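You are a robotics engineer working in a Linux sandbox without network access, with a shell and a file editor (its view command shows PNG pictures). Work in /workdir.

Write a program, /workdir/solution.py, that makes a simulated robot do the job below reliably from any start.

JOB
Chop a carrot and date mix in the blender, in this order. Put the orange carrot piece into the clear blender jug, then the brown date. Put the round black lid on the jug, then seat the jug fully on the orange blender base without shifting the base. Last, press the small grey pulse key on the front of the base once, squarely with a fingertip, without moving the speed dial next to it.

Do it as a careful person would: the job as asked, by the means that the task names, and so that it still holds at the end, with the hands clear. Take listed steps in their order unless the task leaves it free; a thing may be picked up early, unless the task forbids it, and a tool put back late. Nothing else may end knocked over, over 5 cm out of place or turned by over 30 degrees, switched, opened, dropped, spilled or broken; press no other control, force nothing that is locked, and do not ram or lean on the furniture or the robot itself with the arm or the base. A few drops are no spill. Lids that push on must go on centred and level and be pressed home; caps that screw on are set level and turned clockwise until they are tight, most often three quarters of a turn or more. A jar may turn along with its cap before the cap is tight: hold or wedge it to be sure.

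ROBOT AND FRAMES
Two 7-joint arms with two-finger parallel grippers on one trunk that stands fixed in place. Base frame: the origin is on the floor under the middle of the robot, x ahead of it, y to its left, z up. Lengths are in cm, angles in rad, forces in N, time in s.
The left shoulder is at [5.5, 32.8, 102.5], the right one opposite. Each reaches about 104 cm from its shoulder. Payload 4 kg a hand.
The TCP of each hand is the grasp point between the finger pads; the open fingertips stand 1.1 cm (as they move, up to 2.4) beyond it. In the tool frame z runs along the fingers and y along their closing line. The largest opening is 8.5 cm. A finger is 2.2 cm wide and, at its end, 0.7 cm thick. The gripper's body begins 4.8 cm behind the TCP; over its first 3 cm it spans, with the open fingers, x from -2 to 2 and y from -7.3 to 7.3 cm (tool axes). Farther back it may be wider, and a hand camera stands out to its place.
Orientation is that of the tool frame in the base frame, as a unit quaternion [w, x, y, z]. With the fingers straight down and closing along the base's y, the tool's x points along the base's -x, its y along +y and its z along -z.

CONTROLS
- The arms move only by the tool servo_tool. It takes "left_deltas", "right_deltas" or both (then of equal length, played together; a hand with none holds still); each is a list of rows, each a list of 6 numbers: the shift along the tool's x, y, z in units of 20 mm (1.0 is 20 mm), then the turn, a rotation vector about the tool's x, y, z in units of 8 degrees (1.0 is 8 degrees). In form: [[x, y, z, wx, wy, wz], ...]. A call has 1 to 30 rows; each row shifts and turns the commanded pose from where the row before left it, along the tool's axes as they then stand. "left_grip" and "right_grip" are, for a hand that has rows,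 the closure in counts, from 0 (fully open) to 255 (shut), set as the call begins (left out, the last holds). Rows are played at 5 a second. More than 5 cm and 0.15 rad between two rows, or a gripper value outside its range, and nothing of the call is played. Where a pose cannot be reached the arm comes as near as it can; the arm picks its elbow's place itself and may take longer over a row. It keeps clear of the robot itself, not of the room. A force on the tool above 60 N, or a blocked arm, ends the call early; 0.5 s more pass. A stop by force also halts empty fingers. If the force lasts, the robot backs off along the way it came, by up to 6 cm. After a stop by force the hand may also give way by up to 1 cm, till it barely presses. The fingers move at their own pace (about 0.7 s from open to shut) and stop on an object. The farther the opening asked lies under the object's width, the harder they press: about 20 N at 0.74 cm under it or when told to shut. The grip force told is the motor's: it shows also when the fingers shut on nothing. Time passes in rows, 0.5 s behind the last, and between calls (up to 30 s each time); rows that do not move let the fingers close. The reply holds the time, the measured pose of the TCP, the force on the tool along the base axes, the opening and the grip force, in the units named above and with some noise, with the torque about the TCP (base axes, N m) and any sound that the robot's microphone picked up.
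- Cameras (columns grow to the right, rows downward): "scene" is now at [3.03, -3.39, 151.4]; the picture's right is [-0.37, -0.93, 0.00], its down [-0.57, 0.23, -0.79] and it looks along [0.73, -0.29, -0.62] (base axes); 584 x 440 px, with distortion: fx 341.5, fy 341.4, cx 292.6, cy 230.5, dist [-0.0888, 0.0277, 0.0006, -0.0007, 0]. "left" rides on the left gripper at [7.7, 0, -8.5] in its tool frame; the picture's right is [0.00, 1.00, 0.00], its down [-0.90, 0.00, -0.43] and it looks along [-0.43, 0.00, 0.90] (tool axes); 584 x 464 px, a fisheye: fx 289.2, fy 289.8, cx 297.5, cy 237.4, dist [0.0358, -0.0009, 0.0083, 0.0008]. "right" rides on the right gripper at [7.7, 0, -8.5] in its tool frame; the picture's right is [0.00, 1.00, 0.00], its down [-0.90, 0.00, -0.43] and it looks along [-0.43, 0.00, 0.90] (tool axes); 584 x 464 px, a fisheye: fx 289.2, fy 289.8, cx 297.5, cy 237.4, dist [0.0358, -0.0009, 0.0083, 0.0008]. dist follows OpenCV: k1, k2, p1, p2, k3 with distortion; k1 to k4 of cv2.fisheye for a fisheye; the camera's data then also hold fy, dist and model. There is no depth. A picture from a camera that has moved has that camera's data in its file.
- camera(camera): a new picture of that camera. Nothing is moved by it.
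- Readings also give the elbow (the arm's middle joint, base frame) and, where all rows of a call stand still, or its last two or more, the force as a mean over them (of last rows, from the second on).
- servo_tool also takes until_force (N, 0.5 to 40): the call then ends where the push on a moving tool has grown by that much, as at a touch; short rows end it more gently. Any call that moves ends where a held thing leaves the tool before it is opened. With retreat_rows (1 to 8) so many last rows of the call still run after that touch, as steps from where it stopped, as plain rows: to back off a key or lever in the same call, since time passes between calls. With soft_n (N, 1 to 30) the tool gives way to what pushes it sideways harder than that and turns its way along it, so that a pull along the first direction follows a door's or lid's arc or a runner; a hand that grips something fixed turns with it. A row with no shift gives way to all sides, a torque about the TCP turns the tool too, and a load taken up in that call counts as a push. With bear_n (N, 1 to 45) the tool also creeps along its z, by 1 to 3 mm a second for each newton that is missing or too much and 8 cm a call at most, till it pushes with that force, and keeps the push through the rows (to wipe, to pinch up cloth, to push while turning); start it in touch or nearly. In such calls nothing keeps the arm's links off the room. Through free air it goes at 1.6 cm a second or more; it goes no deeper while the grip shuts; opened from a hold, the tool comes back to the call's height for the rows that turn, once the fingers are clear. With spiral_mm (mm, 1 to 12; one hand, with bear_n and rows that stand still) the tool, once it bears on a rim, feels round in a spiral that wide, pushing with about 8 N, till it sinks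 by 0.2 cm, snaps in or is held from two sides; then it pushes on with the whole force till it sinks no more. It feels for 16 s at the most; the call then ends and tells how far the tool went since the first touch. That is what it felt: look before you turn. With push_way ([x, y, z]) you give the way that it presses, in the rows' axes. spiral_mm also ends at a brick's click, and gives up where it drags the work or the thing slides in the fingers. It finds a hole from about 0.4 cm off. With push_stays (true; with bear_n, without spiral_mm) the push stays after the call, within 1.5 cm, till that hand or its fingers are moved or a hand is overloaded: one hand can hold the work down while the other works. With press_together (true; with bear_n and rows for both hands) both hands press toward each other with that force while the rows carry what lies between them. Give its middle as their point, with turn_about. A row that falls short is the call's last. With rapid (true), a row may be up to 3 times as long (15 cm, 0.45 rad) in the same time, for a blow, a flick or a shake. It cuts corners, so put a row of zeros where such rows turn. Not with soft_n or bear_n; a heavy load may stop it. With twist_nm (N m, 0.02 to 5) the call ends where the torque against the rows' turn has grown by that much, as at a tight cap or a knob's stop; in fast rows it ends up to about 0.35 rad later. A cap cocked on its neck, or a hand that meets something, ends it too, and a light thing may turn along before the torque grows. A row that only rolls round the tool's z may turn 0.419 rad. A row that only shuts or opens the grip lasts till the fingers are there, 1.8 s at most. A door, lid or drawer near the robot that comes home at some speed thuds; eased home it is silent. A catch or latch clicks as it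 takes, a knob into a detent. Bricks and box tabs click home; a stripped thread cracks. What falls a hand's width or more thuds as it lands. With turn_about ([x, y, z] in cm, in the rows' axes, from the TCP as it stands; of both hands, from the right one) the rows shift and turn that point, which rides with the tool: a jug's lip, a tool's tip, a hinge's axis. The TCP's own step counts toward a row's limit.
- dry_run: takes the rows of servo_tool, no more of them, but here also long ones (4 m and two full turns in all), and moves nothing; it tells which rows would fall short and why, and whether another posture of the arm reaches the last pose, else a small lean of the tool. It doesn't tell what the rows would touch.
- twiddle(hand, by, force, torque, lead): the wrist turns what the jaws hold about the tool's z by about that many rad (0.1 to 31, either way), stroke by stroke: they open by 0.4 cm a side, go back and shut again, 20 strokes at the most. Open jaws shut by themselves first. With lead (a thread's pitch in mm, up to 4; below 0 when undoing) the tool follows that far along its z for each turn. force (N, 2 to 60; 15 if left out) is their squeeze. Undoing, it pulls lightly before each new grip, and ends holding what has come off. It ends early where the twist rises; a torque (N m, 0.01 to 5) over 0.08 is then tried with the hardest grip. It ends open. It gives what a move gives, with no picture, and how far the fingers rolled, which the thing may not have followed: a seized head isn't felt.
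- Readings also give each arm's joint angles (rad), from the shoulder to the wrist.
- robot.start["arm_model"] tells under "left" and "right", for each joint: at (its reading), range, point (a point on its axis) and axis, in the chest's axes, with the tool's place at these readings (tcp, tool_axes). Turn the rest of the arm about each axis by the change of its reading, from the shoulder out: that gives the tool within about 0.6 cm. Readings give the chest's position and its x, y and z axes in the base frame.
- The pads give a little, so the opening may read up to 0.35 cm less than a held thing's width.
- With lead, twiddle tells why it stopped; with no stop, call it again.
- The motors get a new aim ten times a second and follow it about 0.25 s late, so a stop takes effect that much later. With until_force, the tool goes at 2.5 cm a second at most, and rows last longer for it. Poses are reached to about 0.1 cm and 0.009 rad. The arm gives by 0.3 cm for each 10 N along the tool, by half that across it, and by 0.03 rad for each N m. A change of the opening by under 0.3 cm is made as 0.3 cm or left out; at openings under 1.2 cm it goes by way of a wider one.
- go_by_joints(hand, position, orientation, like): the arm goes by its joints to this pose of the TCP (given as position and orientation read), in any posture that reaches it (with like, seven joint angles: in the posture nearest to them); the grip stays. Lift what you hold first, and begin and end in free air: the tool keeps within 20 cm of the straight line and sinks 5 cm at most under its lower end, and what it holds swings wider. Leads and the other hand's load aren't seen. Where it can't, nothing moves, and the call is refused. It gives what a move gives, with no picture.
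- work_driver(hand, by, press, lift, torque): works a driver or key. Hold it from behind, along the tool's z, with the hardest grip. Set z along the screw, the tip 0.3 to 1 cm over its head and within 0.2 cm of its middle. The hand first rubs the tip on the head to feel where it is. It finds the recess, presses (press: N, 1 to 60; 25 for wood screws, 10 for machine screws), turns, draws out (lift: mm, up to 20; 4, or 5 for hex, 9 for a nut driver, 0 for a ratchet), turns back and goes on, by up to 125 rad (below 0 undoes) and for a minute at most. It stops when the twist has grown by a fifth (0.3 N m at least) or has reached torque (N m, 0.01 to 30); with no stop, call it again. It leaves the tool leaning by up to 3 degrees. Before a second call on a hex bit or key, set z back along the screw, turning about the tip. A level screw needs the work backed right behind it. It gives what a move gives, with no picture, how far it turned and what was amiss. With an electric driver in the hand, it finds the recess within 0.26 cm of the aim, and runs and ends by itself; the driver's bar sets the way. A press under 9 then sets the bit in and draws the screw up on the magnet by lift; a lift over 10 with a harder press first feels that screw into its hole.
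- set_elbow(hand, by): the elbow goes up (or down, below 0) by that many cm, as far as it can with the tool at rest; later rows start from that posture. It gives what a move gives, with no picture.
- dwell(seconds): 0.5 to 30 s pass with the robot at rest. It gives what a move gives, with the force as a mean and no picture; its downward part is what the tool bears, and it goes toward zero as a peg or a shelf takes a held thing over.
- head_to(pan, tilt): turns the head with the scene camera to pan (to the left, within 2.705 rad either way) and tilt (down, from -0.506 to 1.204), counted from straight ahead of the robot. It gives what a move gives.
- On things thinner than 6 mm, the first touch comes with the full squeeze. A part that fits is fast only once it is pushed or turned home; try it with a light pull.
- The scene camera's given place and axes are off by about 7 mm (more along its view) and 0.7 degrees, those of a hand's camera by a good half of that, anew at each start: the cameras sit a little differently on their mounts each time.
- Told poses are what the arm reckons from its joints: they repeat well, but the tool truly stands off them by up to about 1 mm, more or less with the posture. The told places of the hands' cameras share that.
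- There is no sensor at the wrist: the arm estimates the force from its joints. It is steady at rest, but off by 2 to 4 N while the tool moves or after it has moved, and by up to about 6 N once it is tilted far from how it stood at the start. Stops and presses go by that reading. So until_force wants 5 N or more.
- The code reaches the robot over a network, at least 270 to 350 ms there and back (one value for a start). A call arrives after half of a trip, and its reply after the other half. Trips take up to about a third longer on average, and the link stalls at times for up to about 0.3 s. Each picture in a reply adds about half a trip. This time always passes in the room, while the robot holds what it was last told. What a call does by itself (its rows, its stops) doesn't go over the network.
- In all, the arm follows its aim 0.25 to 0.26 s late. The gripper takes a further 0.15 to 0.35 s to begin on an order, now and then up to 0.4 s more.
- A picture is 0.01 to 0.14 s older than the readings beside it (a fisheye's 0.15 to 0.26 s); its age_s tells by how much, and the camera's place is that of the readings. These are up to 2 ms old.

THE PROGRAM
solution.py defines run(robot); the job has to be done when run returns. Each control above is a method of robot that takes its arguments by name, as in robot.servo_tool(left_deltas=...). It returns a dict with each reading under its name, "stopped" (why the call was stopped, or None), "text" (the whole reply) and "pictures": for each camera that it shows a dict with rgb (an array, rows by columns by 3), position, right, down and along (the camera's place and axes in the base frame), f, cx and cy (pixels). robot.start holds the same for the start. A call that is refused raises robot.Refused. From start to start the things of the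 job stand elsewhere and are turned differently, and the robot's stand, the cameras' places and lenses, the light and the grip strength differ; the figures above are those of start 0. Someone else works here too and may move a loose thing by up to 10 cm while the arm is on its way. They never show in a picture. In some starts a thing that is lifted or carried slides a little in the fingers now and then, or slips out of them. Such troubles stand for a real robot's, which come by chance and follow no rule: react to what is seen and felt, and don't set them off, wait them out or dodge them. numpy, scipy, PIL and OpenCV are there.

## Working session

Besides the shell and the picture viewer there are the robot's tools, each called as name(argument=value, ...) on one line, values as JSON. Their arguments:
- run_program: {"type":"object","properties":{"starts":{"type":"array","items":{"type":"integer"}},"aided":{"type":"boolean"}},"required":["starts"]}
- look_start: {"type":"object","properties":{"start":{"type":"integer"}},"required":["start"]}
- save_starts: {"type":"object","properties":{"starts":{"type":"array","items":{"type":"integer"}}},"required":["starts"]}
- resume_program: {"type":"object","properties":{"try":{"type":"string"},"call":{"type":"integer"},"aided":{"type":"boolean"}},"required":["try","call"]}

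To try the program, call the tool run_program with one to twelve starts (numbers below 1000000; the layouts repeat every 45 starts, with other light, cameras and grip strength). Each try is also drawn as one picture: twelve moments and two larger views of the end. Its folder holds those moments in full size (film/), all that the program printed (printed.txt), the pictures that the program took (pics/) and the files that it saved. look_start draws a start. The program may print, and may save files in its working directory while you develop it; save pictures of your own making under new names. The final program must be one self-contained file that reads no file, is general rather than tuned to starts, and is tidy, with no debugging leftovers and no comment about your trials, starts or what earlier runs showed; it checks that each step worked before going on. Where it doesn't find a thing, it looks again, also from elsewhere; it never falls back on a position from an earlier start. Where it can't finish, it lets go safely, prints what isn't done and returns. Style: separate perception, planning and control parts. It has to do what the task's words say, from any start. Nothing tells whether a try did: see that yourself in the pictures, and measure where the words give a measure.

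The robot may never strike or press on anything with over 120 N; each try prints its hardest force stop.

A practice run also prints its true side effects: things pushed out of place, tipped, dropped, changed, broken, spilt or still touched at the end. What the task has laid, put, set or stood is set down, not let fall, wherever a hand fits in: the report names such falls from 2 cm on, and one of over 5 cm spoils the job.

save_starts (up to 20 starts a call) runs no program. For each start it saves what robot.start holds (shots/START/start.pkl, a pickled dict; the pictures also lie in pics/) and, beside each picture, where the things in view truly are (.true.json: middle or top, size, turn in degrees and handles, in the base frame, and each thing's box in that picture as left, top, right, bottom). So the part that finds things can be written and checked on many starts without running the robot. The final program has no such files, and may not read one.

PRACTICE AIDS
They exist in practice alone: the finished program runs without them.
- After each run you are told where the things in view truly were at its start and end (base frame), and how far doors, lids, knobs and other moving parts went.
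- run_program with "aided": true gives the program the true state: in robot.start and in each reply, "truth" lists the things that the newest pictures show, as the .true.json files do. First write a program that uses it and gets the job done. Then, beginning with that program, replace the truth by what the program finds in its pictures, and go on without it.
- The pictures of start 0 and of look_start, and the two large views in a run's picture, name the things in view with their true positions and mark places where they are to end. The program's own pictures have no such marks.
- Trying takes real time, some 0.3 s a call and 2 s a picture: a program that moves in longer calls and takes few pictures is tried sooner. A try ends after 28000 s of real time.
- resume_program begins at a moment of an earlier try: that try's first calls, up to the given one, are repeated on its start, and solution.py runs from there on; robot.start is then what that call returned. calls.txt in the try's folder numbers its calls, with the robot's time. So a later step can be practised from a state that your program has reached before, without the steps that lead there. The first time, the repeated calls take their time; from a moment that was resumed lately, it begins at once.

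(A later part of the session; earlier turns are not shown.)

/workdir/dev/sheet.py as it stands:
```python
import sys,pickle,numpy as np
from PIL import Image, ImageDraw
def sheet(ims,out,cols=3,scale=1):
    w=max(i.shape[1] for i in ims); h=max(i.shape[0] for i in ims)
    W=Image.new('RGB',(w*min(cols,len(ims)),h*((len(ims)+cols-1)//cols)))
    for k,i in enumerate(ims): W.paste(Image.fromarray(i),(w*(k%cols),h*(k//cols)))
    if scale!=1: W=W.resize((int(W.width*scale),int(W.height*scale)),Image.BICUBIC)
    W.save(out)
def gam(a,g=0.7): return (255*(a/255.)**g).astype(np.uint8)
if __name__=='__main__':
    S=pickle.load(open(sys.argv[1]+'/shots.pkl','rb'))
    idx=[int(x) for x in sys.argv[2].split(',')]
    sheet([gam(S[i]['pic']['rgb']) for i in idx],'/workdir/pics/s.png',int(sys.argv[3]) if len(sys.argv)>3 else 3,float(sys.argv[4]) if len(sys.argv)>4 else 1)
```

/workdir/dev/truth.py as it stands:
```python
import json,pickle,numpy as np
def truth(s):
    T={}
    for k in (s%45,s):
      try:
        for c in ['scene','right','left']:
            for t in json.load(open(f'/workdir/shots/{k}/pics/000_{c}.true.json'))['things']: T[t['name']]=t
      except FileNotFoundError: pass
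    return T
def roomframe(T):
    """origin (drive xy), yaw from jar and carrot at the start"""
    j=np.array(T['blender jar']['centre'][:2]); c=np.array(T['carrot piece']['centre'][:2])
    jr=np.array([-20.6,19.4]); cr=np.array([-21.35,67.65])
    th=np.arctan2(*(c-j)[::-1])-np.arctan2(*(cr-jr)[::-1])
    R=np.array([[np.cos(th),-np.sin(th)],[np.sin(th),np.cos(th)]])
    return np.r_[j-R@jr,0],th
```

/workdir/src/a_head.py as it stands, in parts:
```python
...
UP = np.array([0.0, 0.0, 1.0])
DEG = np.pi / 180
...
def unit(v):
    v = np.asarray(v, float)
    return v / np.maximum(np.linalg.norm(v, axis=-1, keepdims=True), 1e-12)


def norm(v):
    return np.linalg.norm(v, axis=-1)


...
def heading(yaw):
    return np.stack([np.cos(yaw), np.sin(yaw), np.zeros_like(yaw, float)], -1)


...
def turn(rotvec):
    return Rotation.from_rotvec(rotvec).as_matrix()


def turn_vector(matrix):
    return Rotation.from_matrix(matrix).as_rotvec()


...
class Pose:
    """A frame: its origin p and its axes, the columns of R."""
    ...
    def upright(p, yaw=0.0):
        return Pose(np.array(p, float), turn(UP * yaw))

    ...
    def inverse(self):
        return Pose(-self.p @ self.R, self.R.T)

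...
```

View /workdir/pics/s.png

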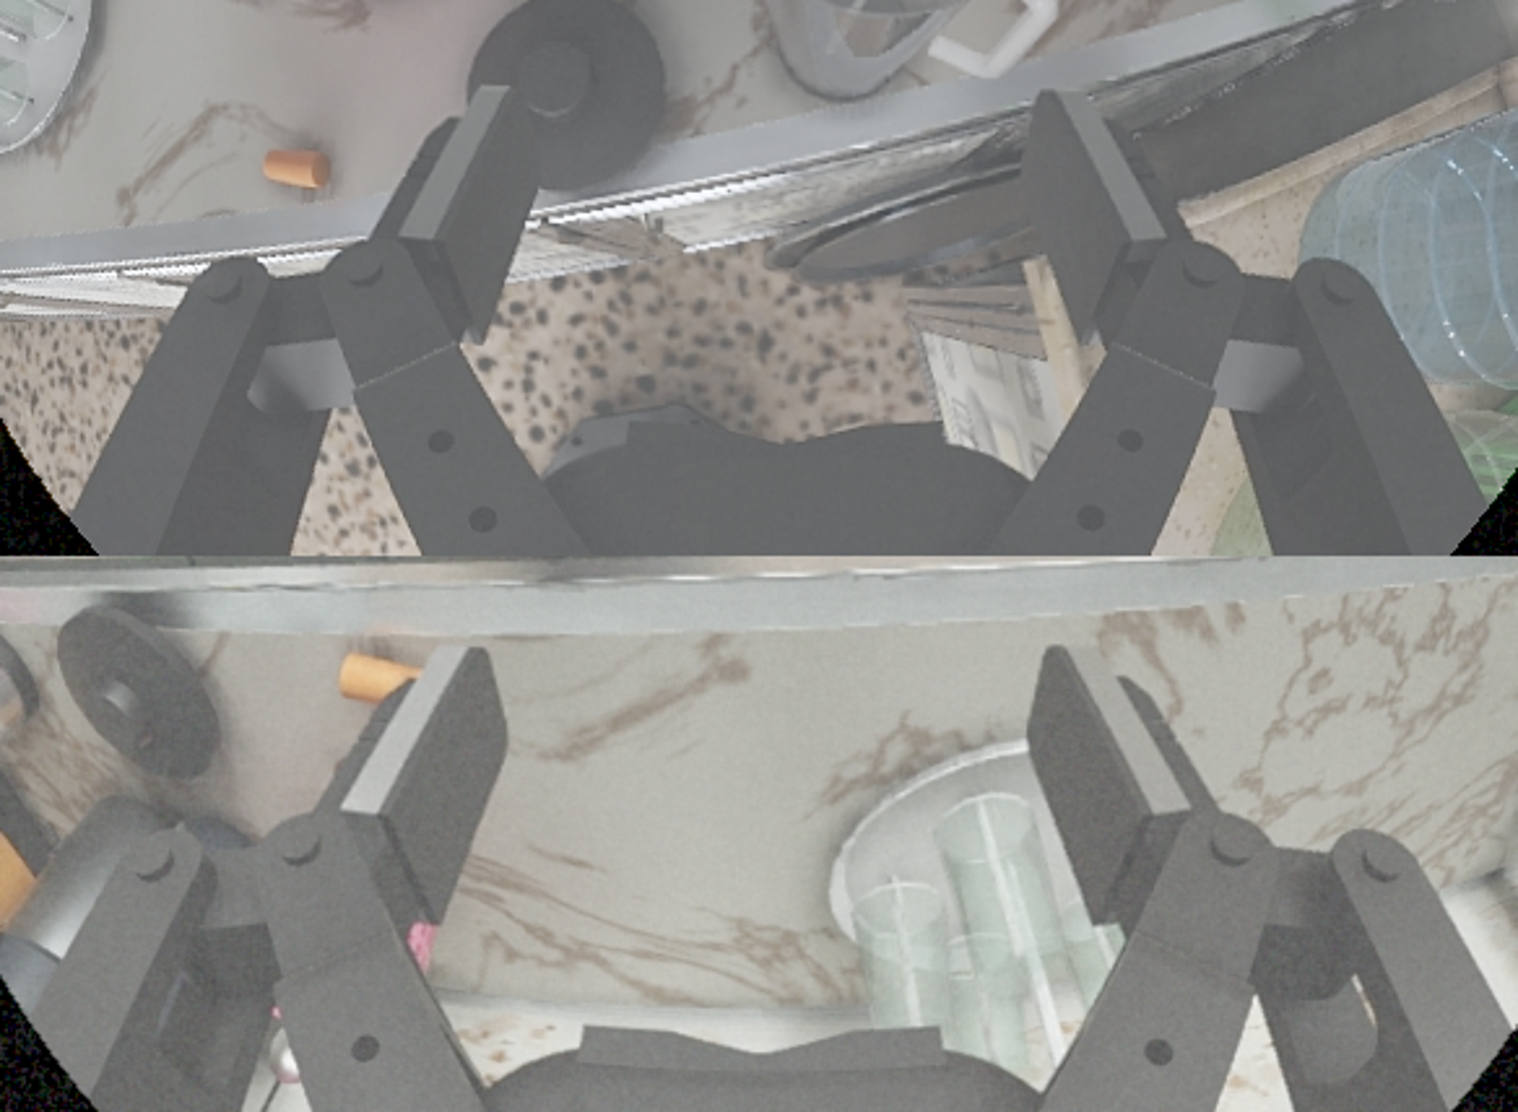

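```bash
cd /workdir && cat > src/b1_view.py <<'EOF'
# ======================================================================================
# Perception: pictures and the matching of outlines
# ======================================================================================

GREY, ORANGE = 0, 1


def sample(image, pixels):
    """Values of an image at fractional pixels."""
    flat = pixels.reshape(-1, 2).astype(np.float32)
    grid = np.resize(flat, (len(flat) // 1000 + 1, 1000, 2))
    values = cv2.remap(image, grid, None, cv2.INTER_LINEAR)
    return values.reshape((-1,) + image.shape[2:])[:len(flat)].reshape(pixels.shape[:-1] + image.shape[2:])


class View:
    """A picture with its lens and its camera's place; parts hidden by the given balls are left out."""

    def __init__(self, picture, mount_error=Pose(np.zeros(3)), white=np.ones(3), blockers=np.empty((0, 4))):
        axes = np.column_stack([picture["right"], picture["down"], picture["along"]])
        self.camera = Pose(np.array(picture["position"], float), turn(turn_vector(axes))) @ mount_error
        self.eye = self.camera.p
        self.focal = np.array([picture["f"], picture.get("fy", picture["f"])])
        self.middle = np.array([picture["cx"], picture["cy"]])
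        self.dist = np.array(picture.get("dist", np.zeros(5)), float)
        self.fisheye = picture.get("model") == "fisheye"
        self.rgb = (picture["rgb"] / white).astype(np.float32)
        red, green, blue = cv2.split(self.rgb)
        self.channels = np.dstack([(red + green + blue) / 3, (red - blue) / 2])
        self.free = self.free_pixels(blockers)

    def project(self, points):
        local = self.camera.local(points)
        x, y, z = local[..., 0], local[..., 1], local[..., 2]
        radius, k = np.hypot(x, y) + 1e-9, self.dist
        if self.fisheye:
            t = np.arctan2(radius, z)
            s = t * t
            flat = local[..., :2] * (t * (1 + s * (k[0] + s * (k[1] + s * (k[2] + s * k[3])))) / radius)[..., None]
        else:
            z = np.maximum(z, 0.5 * radius)
            x, y, s = x / z, y / z, (radius / z) ** 2
            scale = 1 + s * (k[0] + s * (k[1] + s * k[4]))
            flat = np.stack([x * scale + 2 * k[2] * x * y + k[3] * (s + 2 * x * x),
                             y * scale + 2 * k[3] * x * y + k[2] * (s + 2 * y * y)], -1)
        return flat * self.focal + self.middle

    def rays(self, pixels):
        pixels = np.asarray(pixels, float)
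        bent = ((pixels - self.middle) / self.focal).reshape(-1, 1, 2)
        undistort = cv2.fisheye.undistortPoints if self.fisheye else cv2.undistortPoints
        flat = undistort(bent, np.eye(3), self.dist).reshape(pixels.shape)
        return unit(np.concatenate([flat, np.ones(pixels.shape[:-1] + (1,))], -1)) @ self.camera.R.T

    def on_level(self, pixels, height):
        rays = self.rays(pixels)
        return self.eye + rays * (height - self.eye[2]) / np.minimum(rays[..., 2:], -0.02)

    def free_pixels(self, blockers):
        rows, columns = self.rgb.shape[:2]
        rays = self.rays(np.dstack(np.meshgrid(np.arange(1.5, columns, 4), np.arange(1.5, rows, 4))))
        free = rays @ self.camera.R[:, 2] > np.cos(61 * DEG)
        for centre, radius in zip(blockers[:, :3] - self.eye, blockers[:, 3]):
            if norm(centre) > radius + 2:
                free &= rays @ centre < np.sqrt(centre @ centre - radius ** 2)
        free[[0, -1]] = free[:, [0, -1]] = False
        return cv2.resize(free.astype(np.float32), (columns, rows))

    def sees(self, points):
        return sample(self.free, self.project(points)) > 0.5


@dataclass(eq=False)
class Edges:
    """Points on a thing's edges, with the edges' directions and their lighter sides (zero if not known)."""
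    points: np.ndarray
    along: np.ndarray
    lighter: np.ndarray
    shown: np.ndarray = True
    channel: np.ndarray = GREY

    def __post_init__(self):
        shape = self.points.shape
        self.along, self.lighter = np.broadcast_to(self.along, shape), np.broadcast_to(self.lighter, shape)
        self.shown, self.channel = np.broadcast_to(self.shown, shape[:-1]), np.broadcast_to(self.channel, shape[:-1])

    def __add__(self, other):
        axis = self.points.ndim - 2
        return Edges(*(np.concatenate(pair, axis) for pair in zip(vars(self).values(), vars(other).values())))

    def pictured(self, view, pose):
        """Pixels, normals toward the lighter side, and which of the points can be seen."""
        pixels = view.project(pose.at(self.points))
        normals = unit(view.project(pose.at(self.points + 0.02 * self.along)) - pixels)[..., ::-1] * [1, -1]
        side = ((view.project(pose.at(self.points + 0.02 * self.lighter)) - pixels) * normals).sum(-1, keepdims=True)
        return pixels, np.where(side < 0, -normals, normals), self.shown & (sample(view.free, pixels) > 0.5)


@dataclass(eq=False)
class Match:
    """A fitted pose, the share of the outline's visible points that lie on edges, and their number."""
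    pose: Pose
    support: float
    seen: int


def outline_scores(views, outline, poses, blur):
    """How well the pictures' edges run along an outline, for poses that each hold a list of places."""
    total, count = 0.0, 0.0
    for view in views:
        smooth = cv2.GaussianBlur(view.channels, (0, 0), blur)
        slopes = np.stack([cv2.Sobel(smooth, -1, 1, 0), cv2.Sobel(smooth, -1, 0, 1)], -1) / 8
        slopes = slopes / np.hypot(norm(slopes), 2.0 / blur)[..., None]
        slopes = slopes.reshape(slopes.shape[:2] + (4,)).astype(np.float32)
        sums, counts = [], []
        for pose in poses:
            pose = Pose(pose.p.reshape(-1, 1, 3), pose.R)
            edges = outline(pose.local(view.eye))
            pixels, normals, seen = edges.pictured(view, pose)
            both = sample(slopes, pixels)
            slope = np.where(edges.channel[..., None] == GREY, both[..., :2], both[..., 2:])
            across = (slope * normals).sum(-1)
            askew = np.abs(slope[..., 0] * normals[..., 1] - slope[..., 1] * normals[..., 0])
            agree = np.maximum(np.where(edges.lighter.any(-1), across, np.abs(across)) - askew, 0)
            sums.append((agree * seen).sum(-1))
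            counts.append(0.7 * seen.sum(-1) + 0.3 * edges.shown.sum(-1))
        total, count = total + np.array(sums), count + np.array(counts)
    return total / np.maximum(count, 1)


def nearest_edges(view, edges, pose, reach):
    """For each point of an outline, the sharpest edge within reach pixels across it."""
    pixels, normals, seen = edges.pictured(view, pose)
    steps = np.arange(-reach - 2, reach + 2.1, 0.5)
    line = pixels[:, None] + steps[:, None] * normals[:, None]
    sideways = (normals[:, ::-1] * [1, -1])[:, None]
    both = np.mean([sample(view.channels, line + k * sideways) for k in (-2, -1, 0, 1, 2)], 0)
    profile = np.where(edges.channel[:, None] == GREY, both[..., 0], both[..., 1])
    slope = 2 * ndimage.gaussian_filter1d(profile, 1.4, order=1, mode="nearest")
    slope = np.where(edges.lighter.any(-1)[:, None], slope, np.abs(slope))
    before, here, after, steps = slope[:, 3:-5], slope[:, 4:-4], slope[:, 5:-3], steps[4:-4]
    peaks = np.where((here >= before) & (here > after) & (here > 0.8), here, 0)
    best = np.arange(len(peaks)), np.argmax(np.sqrt(peaks) / (1 + (steps / reach) ** 2), 1)
    bend = np.maximum(2 * here[best] - before[best] - after[best], 1e-6)
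    offset = steps[best[1]] + 0.25 * np.clip((after[best] - before[best]) / bend, -1, 1)
    return pixels + offset[:, None] * normals, normals, np.minimum(peaks[best] / 3, 1) * seen, seen


def fit_outline(views, outline, guess, spread, reaches=(6, 4, 3, 2, 2)):
    """Move a pose till its outline lies on the pictures' edges; spread is the doubt in its shifts and turns."""
    spread = np.array(spread, float)
    loose = spread > 0

    def moved(x):
        change = np.zeros(6)
        change[loose] = x * spread[loose]
        return guess @ Pose(change[:3], turn(change[3:]))

    def misses(pose):
        return np.concatenate([((view.project(pose.at(outline(pose.local(view.eye)).points)) - pixels) * normals).sum(-1)
                               for view, (pixels, normals, _, _) in zip(views, found)])

    x = np.zeros(loose.sum())
    for reach in reaches:
        found = [nearest_edges(view, outline(moved(x).local(view.eye)), moved(x), reach) for view in views]
        weights, seen = (np.concatenate([hits[k] for hits in found]) for k in (2, 3))
        miss = misses(moved(x))
        slopes = np.column_stack([(misses(moved(x + 0.01 * axis)) - miss) / 0.01 for axis in np.eye(len(x))])
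        step = np.zeros(len(x))
        for scale in np.geomspace(reach / 2, max(reach / 6, 0.4), 8):
            trust = weights / (1 + ((miss + slopes @ step) / scale) ** 2) ** 2 / max(scale, 0.7) ** 2
            step = -np.linalg.solve(slopes.T * trust @ slopes + np.eye(len(x)), slopes.T * trust @ miss + x)
        x = x + step
    on_edge = (np.abs(misses(moved(x))) < 1.0) * weights
    return Match(moved(x), on_edge.sum() / max(seen.sum(), 1), seen.sum())


def straight_edges(lines, spacing, **more):
    """Edges along lines, each given by its two ends and its lighter side."""
    rows = [(start + t * (end - start), unit(end - start), lighter) for start, end, lighter in np.array(lines, float)
            for t in np.linspace(0, 1, int(norm(end - start) / spacing) + 2)]
    return Edges(*np.array(rows).transpose(1, 0, 2), **more)


def mirrored(lines):
    return np.concatenate([lines, np.multiply(lines, [1, -1, 1])])


EOF
cat > dev/lib.py <<'EOF'
import glob,pickle,json,sys,os
for _f in sorted(glob.glob('/workdir/src/*.py')): exec(compile(open(_f).read(),_f,'exec'))
from sheet import sheet,gam
from truth import truth,roomframe
np.set_printoptions(precision=2,suppress=True,linewidth=170)
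def st(k): return pickle.load(open(f'/workdir/shots/{k}/start.pkl','rb'))
STARTS=list(range(45))+[45,47,71,90,116]
def tp(state,h):
    w,x,y,z=state[h+'_orientation']; return Pose(np.array(state[h+'_position'],float),Rotation.from_quat([x,y,z,w]).as_matrix())
def u8(v,g=.6): return gam(np.clip(v.rgb,0,255),g).copy()
def draw(v,items,k=2,crop=None,g=.6,size=None):
    """items: (outline,pose[,colour])"""
    P=[]
    for it in items:
        e=it[0](it[1].local(v.eye)); p,n,s=e.pictured(v,it[1]); P.append((p[s],it[2] if len(it)>2 else (0,255,0)))
    im=u8(v,g); o=np.zeros(2)
    if crop is not None:
        if np.isscalar(crop):
            a=np.vstack([p for p,_ in P]) if sum(len(p) for p,_ in P) else np.array([[0,0],[580,460]]); c=(a.min(0)+a.max(0))/2; r=(a.max(0)-a.min(0)).max()/2+crop; crop=(c[0]-r,c[1]-r,c[0]+r,c[1]+r)
        o=np.array(crop[:2],float); wh=np.array(crop[2:])-o
    else: wh=np.array(im.shape[1::-1])
    if size: k=size/wh.max()
    im=cv2.warpAffine(im,np.array([[k,0,-k*o[0]],[0,k,-k*o[1]]],float),tuple(np.round(wh*k).astype(int)),flags=cv2.INTER_CUBIC)
    for p,c in P:
        for u in (p-o)*k: cv2.circle(im,(int(u[0]*16),int(u[1]*16)),16,c,-1,cv2.LINE_AA,4)
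    return im
EOF
cd dev; cat > t4.py <<'EOF'
from lib import *
M=[]
for k in STARTS:
    s=st(k)
    for h in('left','right'):
        m=tp(s,h).inverse()@View(s['pictures'][h]).camera; M.append(np.r_[m.p,turn_vector(m.R)])
M=np.array(M); print(M[::2].mean(0).round(4).tolist(),M[1::2].mean(0).round(4).tolist(),M.std(0).round(4).tolist())
MOUNT=Pose(M.mean(0)[:3],turn(M.mean(0)[3:])); print(MOUNT.R.round(4).tolist())
v=View(st(7)['pictures']['left']); v.camera=MOUNT; v.eye=MOUNT.p
def at(u,w,x):
    d=v.rays([u/2.6,(w-556)/2.6+250]); return MOUNT.p+d*(x-MOUNT.p[0])/d[0]
for n,x,pts in [('padfar',-1.1,[(500,765),(450,880),(1036,765),(1085,880)]),('tip',1.1,[(450,648),(485,648),(1050,648)]),('coupler',1.35,[(115,865),(15,1020),(1412,865),(1495,1000)]),
  ('couplerend',1.35,[(165,828),(1362,829)]),('springin',1.9,[(428,985),(478,1080),(1108,975),(1048,1085)]),('palm',1.2,[(590,1027),(665,1030),(760,1052),(850,1028),(935,1026)]),('shoulder',1.5,[(560,1053),(500,1078),(960,1053),(1025,1080)]),('springout',1.9,[(1250,1000),(1222,1100),(275,995),(300,1105)]),('springend',1.35,[(300,815),(1240,815)]),('back',1.0,[(400,690),(335,775),(1135,690),(1200,780)])]:
    print(n,*[at(*p,x) for p in pts])
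im=np.max([st(k)['pictures'][h]['rgb'].mean(2) for k in range(12) for h in('left','right')],0)
r=v.rays(np.dstack(np.meshgrid(np.arange(584.),np.arange(464.)))); ang=np.degrees(np.arccos(r@v.camera.R[:,2]))
print([(a,int(np.median(im[:200][(ang[:200]>a)&(ang[:200]<a+.5)]))) for a in np.arange(60,67,.5)])
EOF
python3 t4.py
```

```text
[7.6231, -0.0562, -8.3109, -0.3491, -0.3488, 1.5425] [7.696, -0.049, -8.472, -0.349, -0.349, 1.5426] [0.0462, 0.0162, 0.0913, 0.0011, 0.0011, 0.001]
[[-0.0001, -0.9026, -0.4305], [1.0, -0.0001, 0.0001], [-0.0001, -0.4305, 0.9026]]
padfar [-1.1  -4.67  0.51] [-1.1  -4.74 -2.  ] [-1.1   4.37  0.53] [-1.1   4.45 -1.97]
tip [ 1.1  -5.16  0.8 ] [ 1.1  -4.57  0.84] [1.1  4.26 0.85]
coupler [ 1.35 -7.8  -4.48] [ 1.35 -7.65 -6.69] [ 1.35  7.4  -4.41] [ 1.35  7.24 -6.33]
couplerend [ 1.35 -7.47 -3.77] [ 1.35  7.05 -3.72]
springin [ 1.9  -2.97 -5.35] [ 1.9  -2.3  -6.14] [ 1.9   2.8  -5.24] [ 1.9   2.02 -6.16]
palm [ 1.2  -1.68 -5.21] [ 1.2  -1.01 -5.19] [ 1.2  -0.17 -5.38] [ 1.2   0.62 -5.15] [ 1.2   1.38 -5.18]
shoulder [ 1.5  -1.82 -5.64] [ 1.5  -2.28 -5.94] [ 1.5   1.49 -5.61] [ 1.5   1.98 -5.93]
springout [ 1.9   4.02 -5.75] [ 1.9   3.39 -6.57] [ 1.9  -4.36 -5.76] [ 1.9  -3.69 -6.67]
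springend [ 1.35 -5.66 -3.17] [ 1.35  5.46 -3.15]
back [ 1.   -5.64 -0.21] [ 1.   -5.82 -2.1 ] [ 1.    5.34 -0.19] [ 1.    5.49 -2.17]
[(np.float64(60.0), 137), (np.float64(60.5), 134), (np.float64(61.0), 134), (np.float64(61.5), 135), (np.float64(62.0), 134), (np.float64(62.5), 134), (np.float64(63.0), 135), (np.float64(63.5), 134), (np.float64(64.0), 70), (np.float64(64.5), 2), (np.float64(65.0), 2), (np.float64(65.5), 2), (np.float64(66.0), 2), (np.float64(66.5), 2)]
```

```bash
cd /workdir && sed -i 's/np.cos(61 \* DEG)/np.cos(62 * DEG)/' src/b1_view.py && cd dev && cat > learn_grip.py <<'EOF'
from lib import *
from scipy.sparse import lil_matrix
L=np.array([[(-1.1,4.52,.5),(-1.1,4.59,-2.2),(0,-1,0)],[(.8,4.42,.85),(-.8,4.42,.95),(0,-1,1)],[(1.1,4.5,.83),(1.1,4.9,.83),(0,0,1)],
 [(1.35,7.6,-4.5),(1.35,7.42,-6.7),(0,1,0)],[(1.9,2.88,-5.3),(1.9,2.2,-6.1),(0,-1,1)],[(1.9,4.15,-5.8),(1.9,3.3,-6.95),(0,1,-1)],
 [(1.2,.85,-5.17),(1.2,1.5,-5.19),(0,0,1)],[(1.2,.15,-5.35),(1.2,.65,-5.21),(0,0,1)],[(1.5,1.66,-5.62),(1.5,1.9,-5.75),(0,1,1)],[(1,5.52,-.5),(1,5.65,-2.1),(0,1,0)]],float)
V=[]
for k in STARTS:
    s=st(k)
    for h in('left','right'):
        v=View(s['pictures'][h]); v.camera=tp(s,h).inverse()@v.camera; v.eye=v.camera.p; v.rgb=v.rgb.astype(np.uint8); V.append(v)
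N=[8,6,3,9,8,8,4,3,2,5]
def edges(L):
    rows=[(a+t*(b-a),unit(b-a),l) for (a,b,l),n in zip(L,N+N) for t in np.linspace(0,1,n)]
    return Edges(*np.array(rows).transpose(1,0,2))
C=np.array([7.66,-.05,-8.39])
def rel(L): L=mirrored(L); L[:,:2]-=C; return edges(L)
grid=np.stack(np.meshgrid(*[np.arange(-1.2,1.21,.15)]*3),-1).reshape(-1,3)
P=[None]*len(V)
for it in range(5):
    E=rel(L); ol=lambda eye:E
    for i,v in enumerate(V):
        if it<3:
            sc=outline_scores([v],ol,[Pose(C+grid)],2.5)[0]; P[i]=Pose(C+grid[sc.argmax()])
        m=fit_outline([v],ol,P[i],[.3]*3+[.004]*3,(5,4,3,2)); P[i]=m.pose; v.m=m
    sup=np.array([v.m.support for v in V]); print('support',np.percentile(sup,[0,5,25,50,75]))
    use=[i for i in range(len(V)) if sup[i]>np.percentile(sup,10 if it>1 else 30)]
    F=[nearest_edges(V[i],E,P[i],3 if it<2 else 2) for i in use]
    def unpack(x):
        L2=L.copy(); L2[:,:2]+=x[:60].reshape(10,2,3); return L2,x[60:].reshape(-1,6)
    def res(x):
        L2,X=unpack(x); pts=rel(L2).points; r=[]
        for i,f,y in zip(use,F,X):
            e=((V[i].project(pts@turn(y[3:]/100).T+C+y[:3])-f[0])*f[1]).sum(-1)/.25
            r.append(np.r_[np.sign(e)*np.sqrt(np.log1p(e*e/2)*2)*f[2],(y[:3]+V[i].eye-C)/.25,y[3:]/.45])
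        d=x[:60].reshape(10,2,3); ray=unit(L[:,:2]-C); al=unit(L[:,1]-L[:,0])[:,None]; al=unit(al-ray*(al*ray).sum(-1,keepdims=True))
        return np.r_[np.concatenate(r),d.ravel()/.5,(d*al).sum(-1).ravel()/.1,(L2[0,:2,1]-4.26)/.01,(L2[0,:2,0]+1.1)/.05,(L2[2:,0,0]-L2[2:,1,0])/.01,(L2[1,:2,1]-4.26)/.05]
    x0=np.r_[np.zeros(60),np.concatenate([np.r_[P[i].p-C,100*turn_vector(P[i].R)] for i in use])]
    n=len(E.points)+6; S=lil_matrix((len(res(x0)),len(x0))); S[:,:60]=1
    for j in range(len(use)): S[j*n:(j+1)*n,60+6*j:66+6*j]=1
    r=least_squares(res,x0,jac_sparsity=S,x_scale='jac',max_nfev=25); L,X=unpack(r.x)
    for i,y in zip(use,X): P[i]=Pose(C+y[:3],turn(y[3:]/100))
    print('cost',r.cost,'mean',X.mean(0),'std',X.std(0))
print(L[:,:2].reshape(10,6)); pickle.dump(L,open('grip.pkl','wb'))
o=np.argsort(sup); E=rel(L)
sheet([draw(V[i],[(lambda e:E,P[i])],1.3,(0,250,584,464)) for i in list(o[:4])+[o[50],o[-1]]],'/workdir/pics/s.png',2)
EOF
time python3 learn_grip.py
```

```text
support [0.24 0.3  0.37 0.42 0.48]
cost 3880.046617120093 mean [ 0.03 -0.08 -0.01  0.2   0.01  0.02] std [0.27 0.24 0.4  0.41 0.42 0.36]
support [0.29 0.55 0.68 0.76 0.85]
cost 3594.631046213077 mean [ 0.04 -0.08 -0.02  0.15  0.01  0.04] std [0.29 0.24 0.43 0.39 0.43 0.37]
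support [0.31 0.56 0.69 0.78 0.87]
cost 3816.8920587714197 mean [ 0.03 -0.06 -0.01  0.15  0.01  0.03] std [0.29 0.25 0.42 0.42 0.45 0.37]
support [0.31 0.56 0.69 0.79 0.89]
cost 3671.3860562352634 mean [ 0.03 -0.06 -0.    0.15  0.01  0.03] std [0.29 0.24 0.42 0.43 0.47 0.38]
support [0.32 0.57 0.69 0.79 0.89]
cost 3596.592742885527 mean [ 0.03 -0.07 -0.    0.15  0.01  0.03] std [0.29 0.25 0.42 0.43 0.45 0.39]
[[-1.04  4.26  0.48 -1.05  4.26 -2.33]
 [ 0.64  4.26  1.09 -0.8   4.26  1.07]
 [ 1.14  4.45  0.71  1.14  4.84  0.75]
 [ 1.26  7.29 -4.76  1.25  7.02 -6.86]
 [ 0.88  3.15 -4.63  0.87  2.33 -5.59]
 [ 1.75  3.82 -5.73  1.74  2.88 -6.82]
 [ 1.08  0.76 -4.88  1.08  1.51 -4.87]
 [ 1.09  0.14 -5.05  1.09  0.63 -4.91]
 [ 0.87  1.76 -5.07  0.87  2.17 -5.34]
 [ 0.76  5.59 -0.13  0.76  5.59 -1.83]]
real	2m13.620s
user	2m22.311s
sys	0m4.557s
```

View /workdir/pics/s.png

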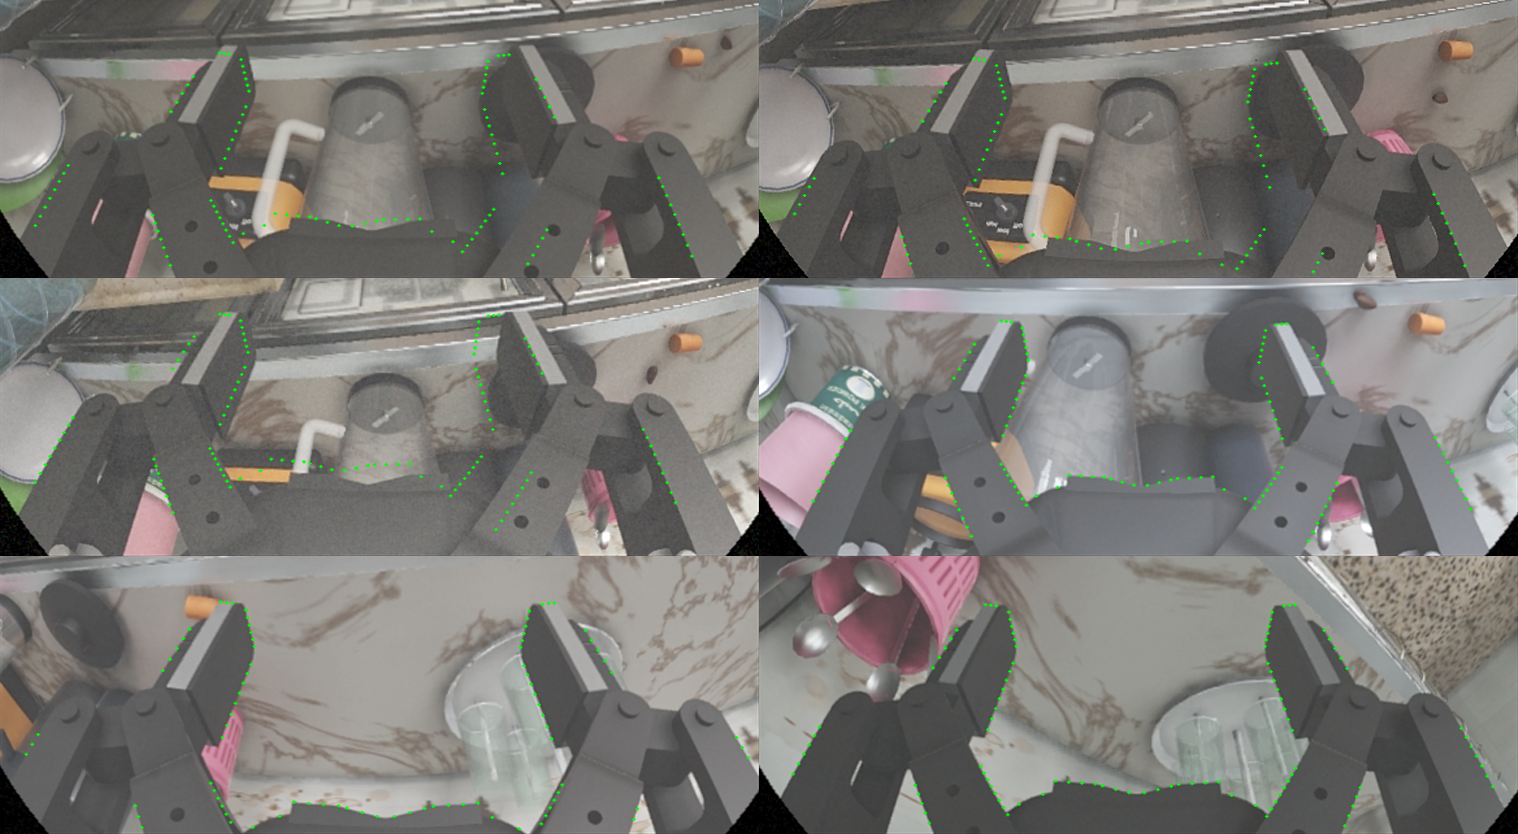

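```bash
cd /workdir && cat > src/b2_shapes.py <<'EOF'
# ======================================================================================
# Perception: the shapes of the things
# ======================================================================================

OPEN_GRIPPER = straight_edges(mirrored([
    [(-1.04, 4.26, 0.48), (-1.05, 4.26, -2.33), (0, -1, 0)], [(0.64, 4.26, 1.09), (-0.80, 4.26, 1.07), (0, -1, 1)],
    [(1.14, 4.45, 0.71), (1.14, 4.84, 0.75), (0, 0, 1)], [(1.26, 7.29, -4.76), (1.25, 7.02, -6.86), (0, 1, 0)],
    [(0.88, 3.15, -4.63), (0.87, 2.33, -5.59), (0, -1, 1)], [(1.75, 3.82, -5.73), (1.74, 2.88, -6.82), (0, 1, -1)],
    [(1.08, 0.76, -4.88), (1.08, 1.51, -4.87), (0, 0, 1)], [(1.09, 0.14, -5.05), (1.09, 0.63, -4.91), (0, 0, 1)],
    [(0.87, 1.76, -5.07), (0.87, 2.17, -5.34), (0, 1, 1)], [(0.76, 5.59, -0.13), (0.76, 5.59, -1.83), (0, 1, 0)]]), 0.2)


def find_mount_error(views, mount):
    """How a hand camera truly sits against its told place, from the open fingers in its pictures."""
    fingers = Edges(OPEN_GRIPPER.points - mount.p, OPEN_GRIPPER.along, OPEN_GRIPPER.lighter)
    steps = np.arange(-1, 1.01, 0.14)
    places = mount.p + np.stack(np.meshgrid(steps, steps, 1.5 * steps), -1).reshape(-1, 3)
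    scores = outline_scores(views, lambda eye: fingers, [Pose(places)], 2.5)[0]
    matches = [fit_outline(views, lambda eye: fingers, Pose(places[i]), [0.3] * 3 + [0.005] * 3, (7, 5, 3, 2, 2))
               for i in best_apart(scores, places, 0.35, 4)]
    best = max(matches, key=lambda match: match.support)
    return Match(mount.inverse() @ Pose(mount.p) @ best.pose.inverse() @ mount, best.support, best.seen)


EOF
cat >> src/b1_view.py <<'EOF'
def best_apart(scores, places, distance, count):
    """The numbers of the best scores whose places lie at least that distance apart."""
    scores, chosen = scores.copy(), []
    while len(chosen) < count and scores.max() > 0:
        chosen.append(np.argmax(scores))
        scores[norm(places - places[chosen[-1]]) < distance] = 0
    return chosen


EOF
python3 - <<'EOF'
s=open('/workdir/src/b1_view.py').read()
s=s.replace('''    def __init__(self, picture, mount_error=Pose(np.zeros(3)), white=np.ones(3), blockers=np.empty((0, 4))):
        axes = np.column_stack([picture["right"], picture["down"], picture["along"]])
        self.camera = Pose(np.array(picture["position"], float), turn(turn_vector(axes))) @ mount_error
        self.eye = self.camera.p
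''','''    def __init__(self, picture, camera, white=np.ones(3), blockers=np.empty((0, 4))):
        self.camera = camera
        self.eye = camera.p
''').replace('''class View:''','''def told_camera(picture):
    axes = np.column_stack([picture["right"], picture["down"], picture["along"]])
    return Pose(np.array(picture["position"], float), turn(turn_vector(axes)))


class View:''')
open('/workdir/src/b1_view.py','w').write(s)
EOF
cd dev; cat > t4.py <<'EOF'
from lib import *
import time
def tv(s,h): 
    m=tp(s['state'],h).inverse()@told_camera(s['pic']); return View(s['pic'],m)
f=lambda m:(np.r_[m.pose.p,100*turn_vector(m.pose.R)],round(m.support,2))
for h in('right','left'):
    S=[s for r in('005','006','007') for s in pickle.load(open(f'../runs/{r}_start0/shots.pkl','rb')) if s['cam']==h]
    O=[s for s in S if s['state'][h+'_gripper_width']>8.4]
    mount=tv(O[0],h).camera; print(h,len(S),len(O),np.array([tv(s,h).eye for s in S]).std(0))
    V=[View(s['pic'],mount) for s in O]
    for v in V[:7]: print(*f(find_mount_error([v],mount)))
    t=time.time(); m=find_mount_error(V[:4],mount); print('all',*f(m),time.time()-t)
    sift=cv2.SIFT_create(contrastThreshold=.015); K=[]
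    for s in S:
        v=View(s['pic'],told_camera(s['pic'])); mask=np.zeros((464,584),np.uint8); mask[:270]=255
        k,d=sift.detectAndCompute(cv2.cvtColor(u8(v),cv2.COLOR_RGB2GRAY),mask); K.append((v.camera,v.rays([x.pt for x in k])@v.camera.R,d))
    Pp=[]
    for i in range(len(K)):
        for j in range(i):
            if norm(K[i][0].p-K[j][0].p)<4: continue
            ms=[a for a,b in cv2.BFMatcher().knnMatch(K[i][2],K[j][2],2) if a.distance<.7*b.distance]
            if len(ms)>10: Pp.append((K[i][0],K[j][0],K[i][1][[a.queryIdx for a in ms]],K[j][1][[a.trainIdx for a in ms]]))
    def res(x):
        E=Pose(x[:3],turn(x[3:]/100)); r=[]
        for A,B,a,b in Pp:
            A,B=A@E,B@E; a,b=a@A.R.T,b@B.R.T; t=unit(B.p-A.p); n=np.cross(t,a); r.append(289*(n*b).sum(1)/np.hypot(norm(n),norm(np.cross(t,b))))
        return np.concatenate(r)
    if Pp:
        r=least_squares(res,np.zeros(6),loss='cauchy',f_scale=1); r=least_squares(res,r.x,loss='cauchy',f_scale=.4); print('bundle',r.x,len(r.fun),np.median(abs(r.fun)),'finger',np.median(abs(res(f(m)[0]))),'none',np.median(abs(res(np.zeros(6)))))
EOF
python3 t4.py
```

```text
right 36 16 [0.03 0.03 0.03]
[-0.12 -0.03 -0.4  -0.27  0.11 -0.29] 0.81
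[-0.12 -0.03 -0.4  -0.33  0.08 -0.27] 0.91
[-0.11 -0.03 -0.4  -0.35  0.07 -0.29] 0.83
[-0.12 -0.03 -0.4  -0.23  0.18 -0.28] 0.81
[-0.11 -0.03 -0.4  -0.26  0.06 -0.3 ] 0.79
[-0.11 -0.03 -0.41 -0.26  0.05 -0.3 ] 0.8
[-0.12 -0.03 -0.4  -0.24  0.1  -0.27] 0.79
all [-0.12 -0.04 -0.4  -0.39  0.12 -0.3 ] 0.84 0.8345232009887695
bundle [-0.03 -0.04 -0.4  -0.58 -0.15 -0.41] 20653 0.27012219205340965 finger 0.3423706892523008 none 0.6417014057720758
left 10 10 [0.02 0.01 0.01]
[ 0.45  0.48  0.28 -0.17  0.16  0.44] 0.78
[ 0.46  0.48  0.28 -0.19  0.13  0.46] 0.77
[ 0.45  0.48  0.28 -0.2   0.16  0.46] 0.75
[ 0.46  0.48  0.28 -0.2   0.13  0.47] 0.76
[ 0.47  0.47  0.28 -0.24  0.08  0.52] 0.77
[ 0.45  0.48  0.28 -0.17  0.18  0.42] 0.78
[ 0.45  0.48  0.28 -0.15  0.17  0.45] 0.78
all [ 0.46  0.47  0.28 -0.25  0.15  0.51] 0.76 0.8340091705322266
```

```bash
cd /workdir/dev
cat >> lib.py <<'EOF'
ERR0={'right':Pose(np.array([-.11,-.035,-.4]),turn(np.array([-.5,.1,-.33])/100)),'left':Pose(np.array([.46,.48,.28]),turn(np.array([-.38,.15,.46])/100)),'scene':Pose(np.zeros(3))}
def shots(r): return pickle.load(open(glob.glob(f'/workdir/runs/{r}_*')[0]+'/shots.pkl','rb'))
def view0(s): return View(s['pic'],told_camera(s['pic'])@ERR0[s['cam']])
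def circ(r,h,n=60):
    a=np.arange(n)*2*np.pi/n; E=Edges(heading(a)*r+UP*h,heading(a+np.pi/2),heading(a)); return lambda eye:E
EOF
cat > t4.py <<'EOF'
from lib import *
S=shots('007'); ims=[]
J=Pose.upright([59.2,-36.4,84.9],228*DEG); Ld=Pose.upright([58.1,-14.4,84.9])
print([(i,s['cam'],s['pic']['position'].round().tolist()) for i,s in enumerate(S)])
S5=shots('005')
def pick(S,P,n):
    c=[(norm(s['pic']['position']-P),i) for i,s in enumerate(S) if s['cam']!='scene' and 60<view0(s).project(P)[1]<270 and 80<view0(s).project(P)[0]<500]
    return [S[i] for _,i in sorted(c)[:n]]
for s in pick(S5,Ld.p,2)+pick(S,Ld.p,2)[1:]: ims.append(draw(view0(s),[(circ(8,1.2,12),Ld)],crop=15,size=480))
for s in pick(S5,J.p+UP*10,3)+pick(S,J.p+UP*20,1)+[shots('013')[5]]: ims.append(draw(view0(s),[(circ(7.3,25,8),J),(circ(5.25,0,8),J)],crop=25,size=480))
sheet(ims,'/workdir/pics/s.png',4)
EOF
python3 t4.py >/dev/null
```

```text
(no output)
```

View /workdir/pics/s.png

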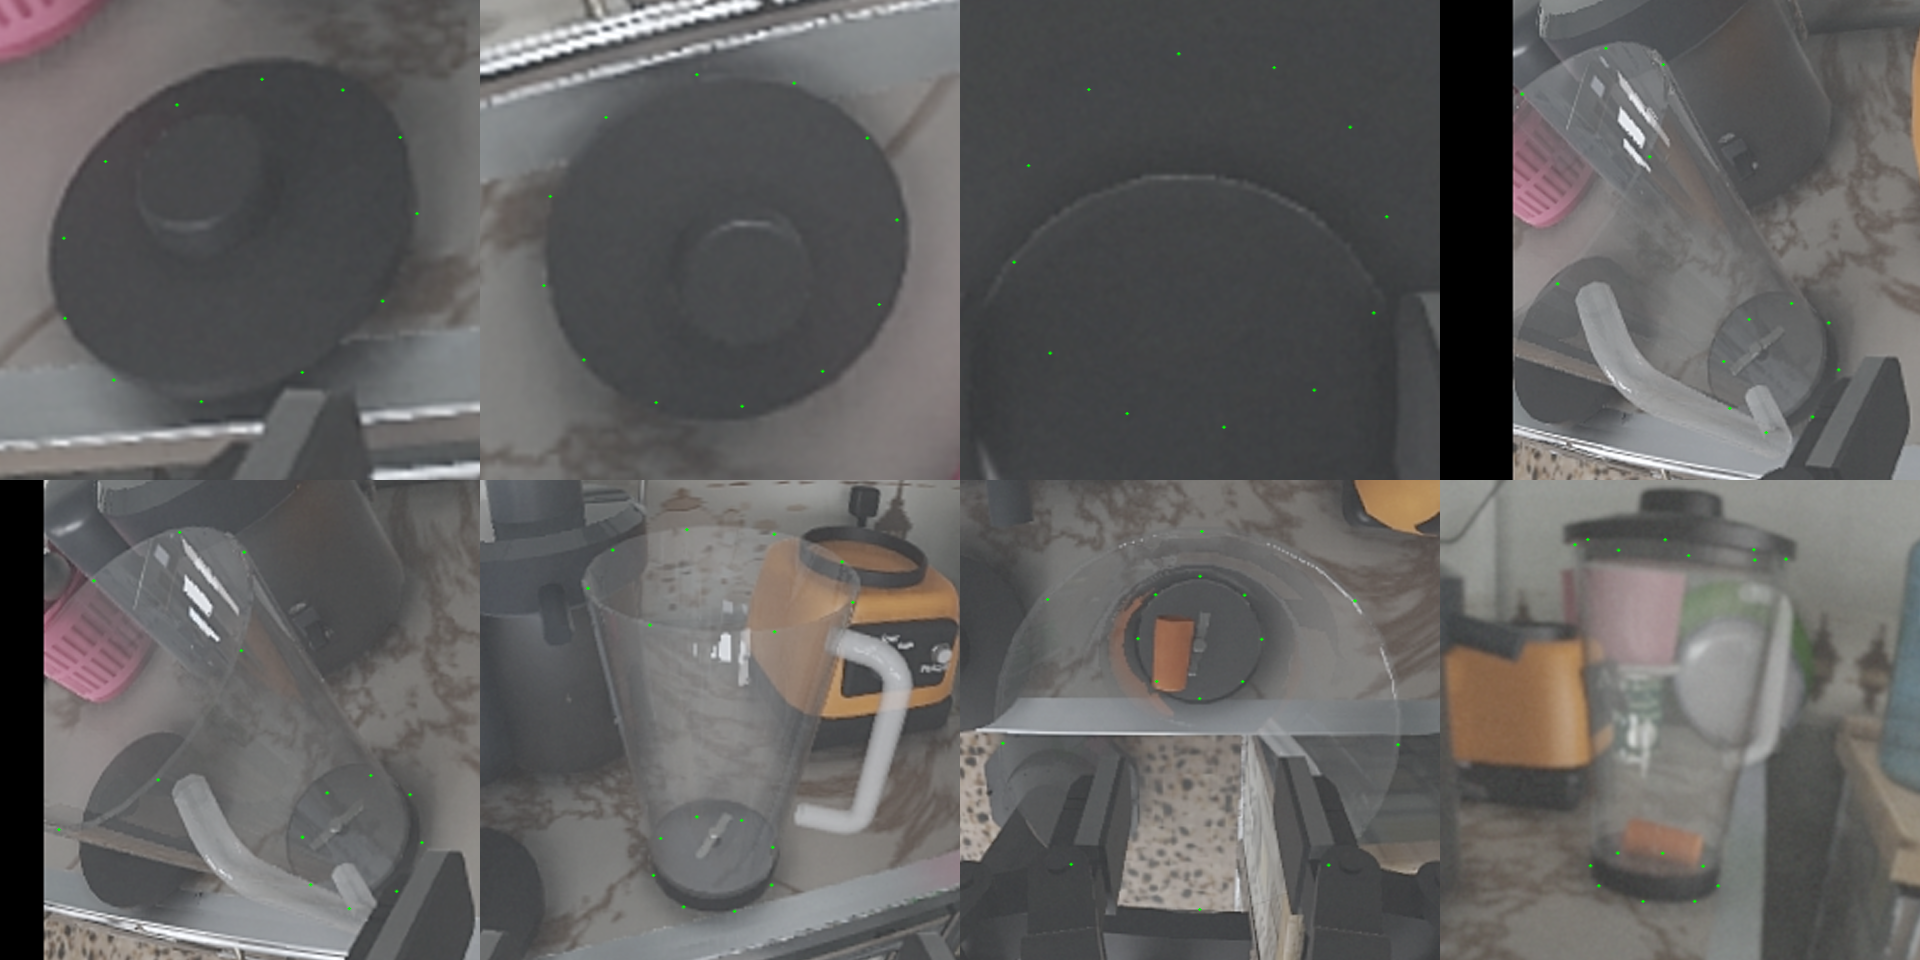

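```bash
cd /workdir && python3 - <<'EOF'
s=open('src/b1_view.py').read()
s=s.replace('''        return np.concatenate([((view.project(pose.at(outline(pose.local(view.eye)).points)) - pixels) * normals).sum(-1)
                               for view, (pixels, normals, _, _) in zip(views, found)])''','''        return np.concatenate([((view.project(pose.at(edges.points)) - pixels) * normals).sum(-1)
                               for view, edges, (pixels, normals, _, _) in zip(views, outlines, found)])''')
s=s.replace('''        found = [nearest_edges(view, outline(moved(x).local(view.eye)), moved(x), reach) for view in views]''','''        outlines = [outline(moved(x).local(view.eye)) for view in views]
        found = [nearest_edges(view, edges, moved(x), reach) for view, edges in zip(views, outlines)]''')
s=s.replace('''        shape = self.points.shape
        self.along, self.lighter = np.broadcast_to(self.along, shape), np.broadcast_to(self.lighter, shape)
        self.shown, self.channel = np.broadcast_to(self.shown, shape[:-1]), np.broadcast_to(self.channel, shape[:-1])
''','''        shape = np.broadcast_shapes(self.points.shape[:-1], np.shape(self.shown))
        self.points, self.along, self.lighter = (np.broadcast_to(v, shape + (3,))
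                                                 for v in (self.points, self.along, self.lighter))
        self.shown, self.channel = np.broadcast_to(self.shown, shape), np.broadcast_to(self.channel, shape)
''')
open('src/b1_view.py','w').write(s)
EOF
cd dev; cat > t4.py <<'EOF'
from lib import *
Bs=Pose.upright([79.2,-56.4,84.9],2.9*DEG); ims=[]
A=[(r,i,s) for r in('005','010','013','015','016') for i,s in enumerate(shots(r)) if s['cam']!='scene']
out=[]
for r,i,s in A:
    v=view0(s); u=v.project(Bs.p+UP*10); e=Bs.local(v.eye)
    if 40<u[1]<280 and 60<u[0]<520 and norm(e)<62 and all(norm(e-o[2])>6 for o in out): out.append((r,i,e.round()))
print(out)
for r,i,e in out[:12]: ims.append(draw(view0(shots(r)[i]),[(circ(6.3,18,8),Bs),(circ(13.9,0,4),Bs@Pose.upright([0,0,0],np.pi/4))],crop=5,size=480))
sheet(ims,'/workdir/pics/s.png',4)
EOF
python3 t4.py
```

```text
[('005', 11, array([-15.,   0.,  50.])), ('005', 13, array([-30.,  -2.,  40.])), ('010', 2, array([-34.,  12.,  33.])), ('010', 3, array([-30.,  13.,  28.])), ('010', 18, array([-30.,  13.,  37.])), ('013', 6, array([-39.,  18.,  16.])), ('013', 13, array([-36.,  15.,  23.])), ('013', 17, array([-39.,  18.,  29.])), ('016', 0, array([-28.,   8.,  19.])), ('016', 1, array([-24.,   7.,  12.]))]
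```

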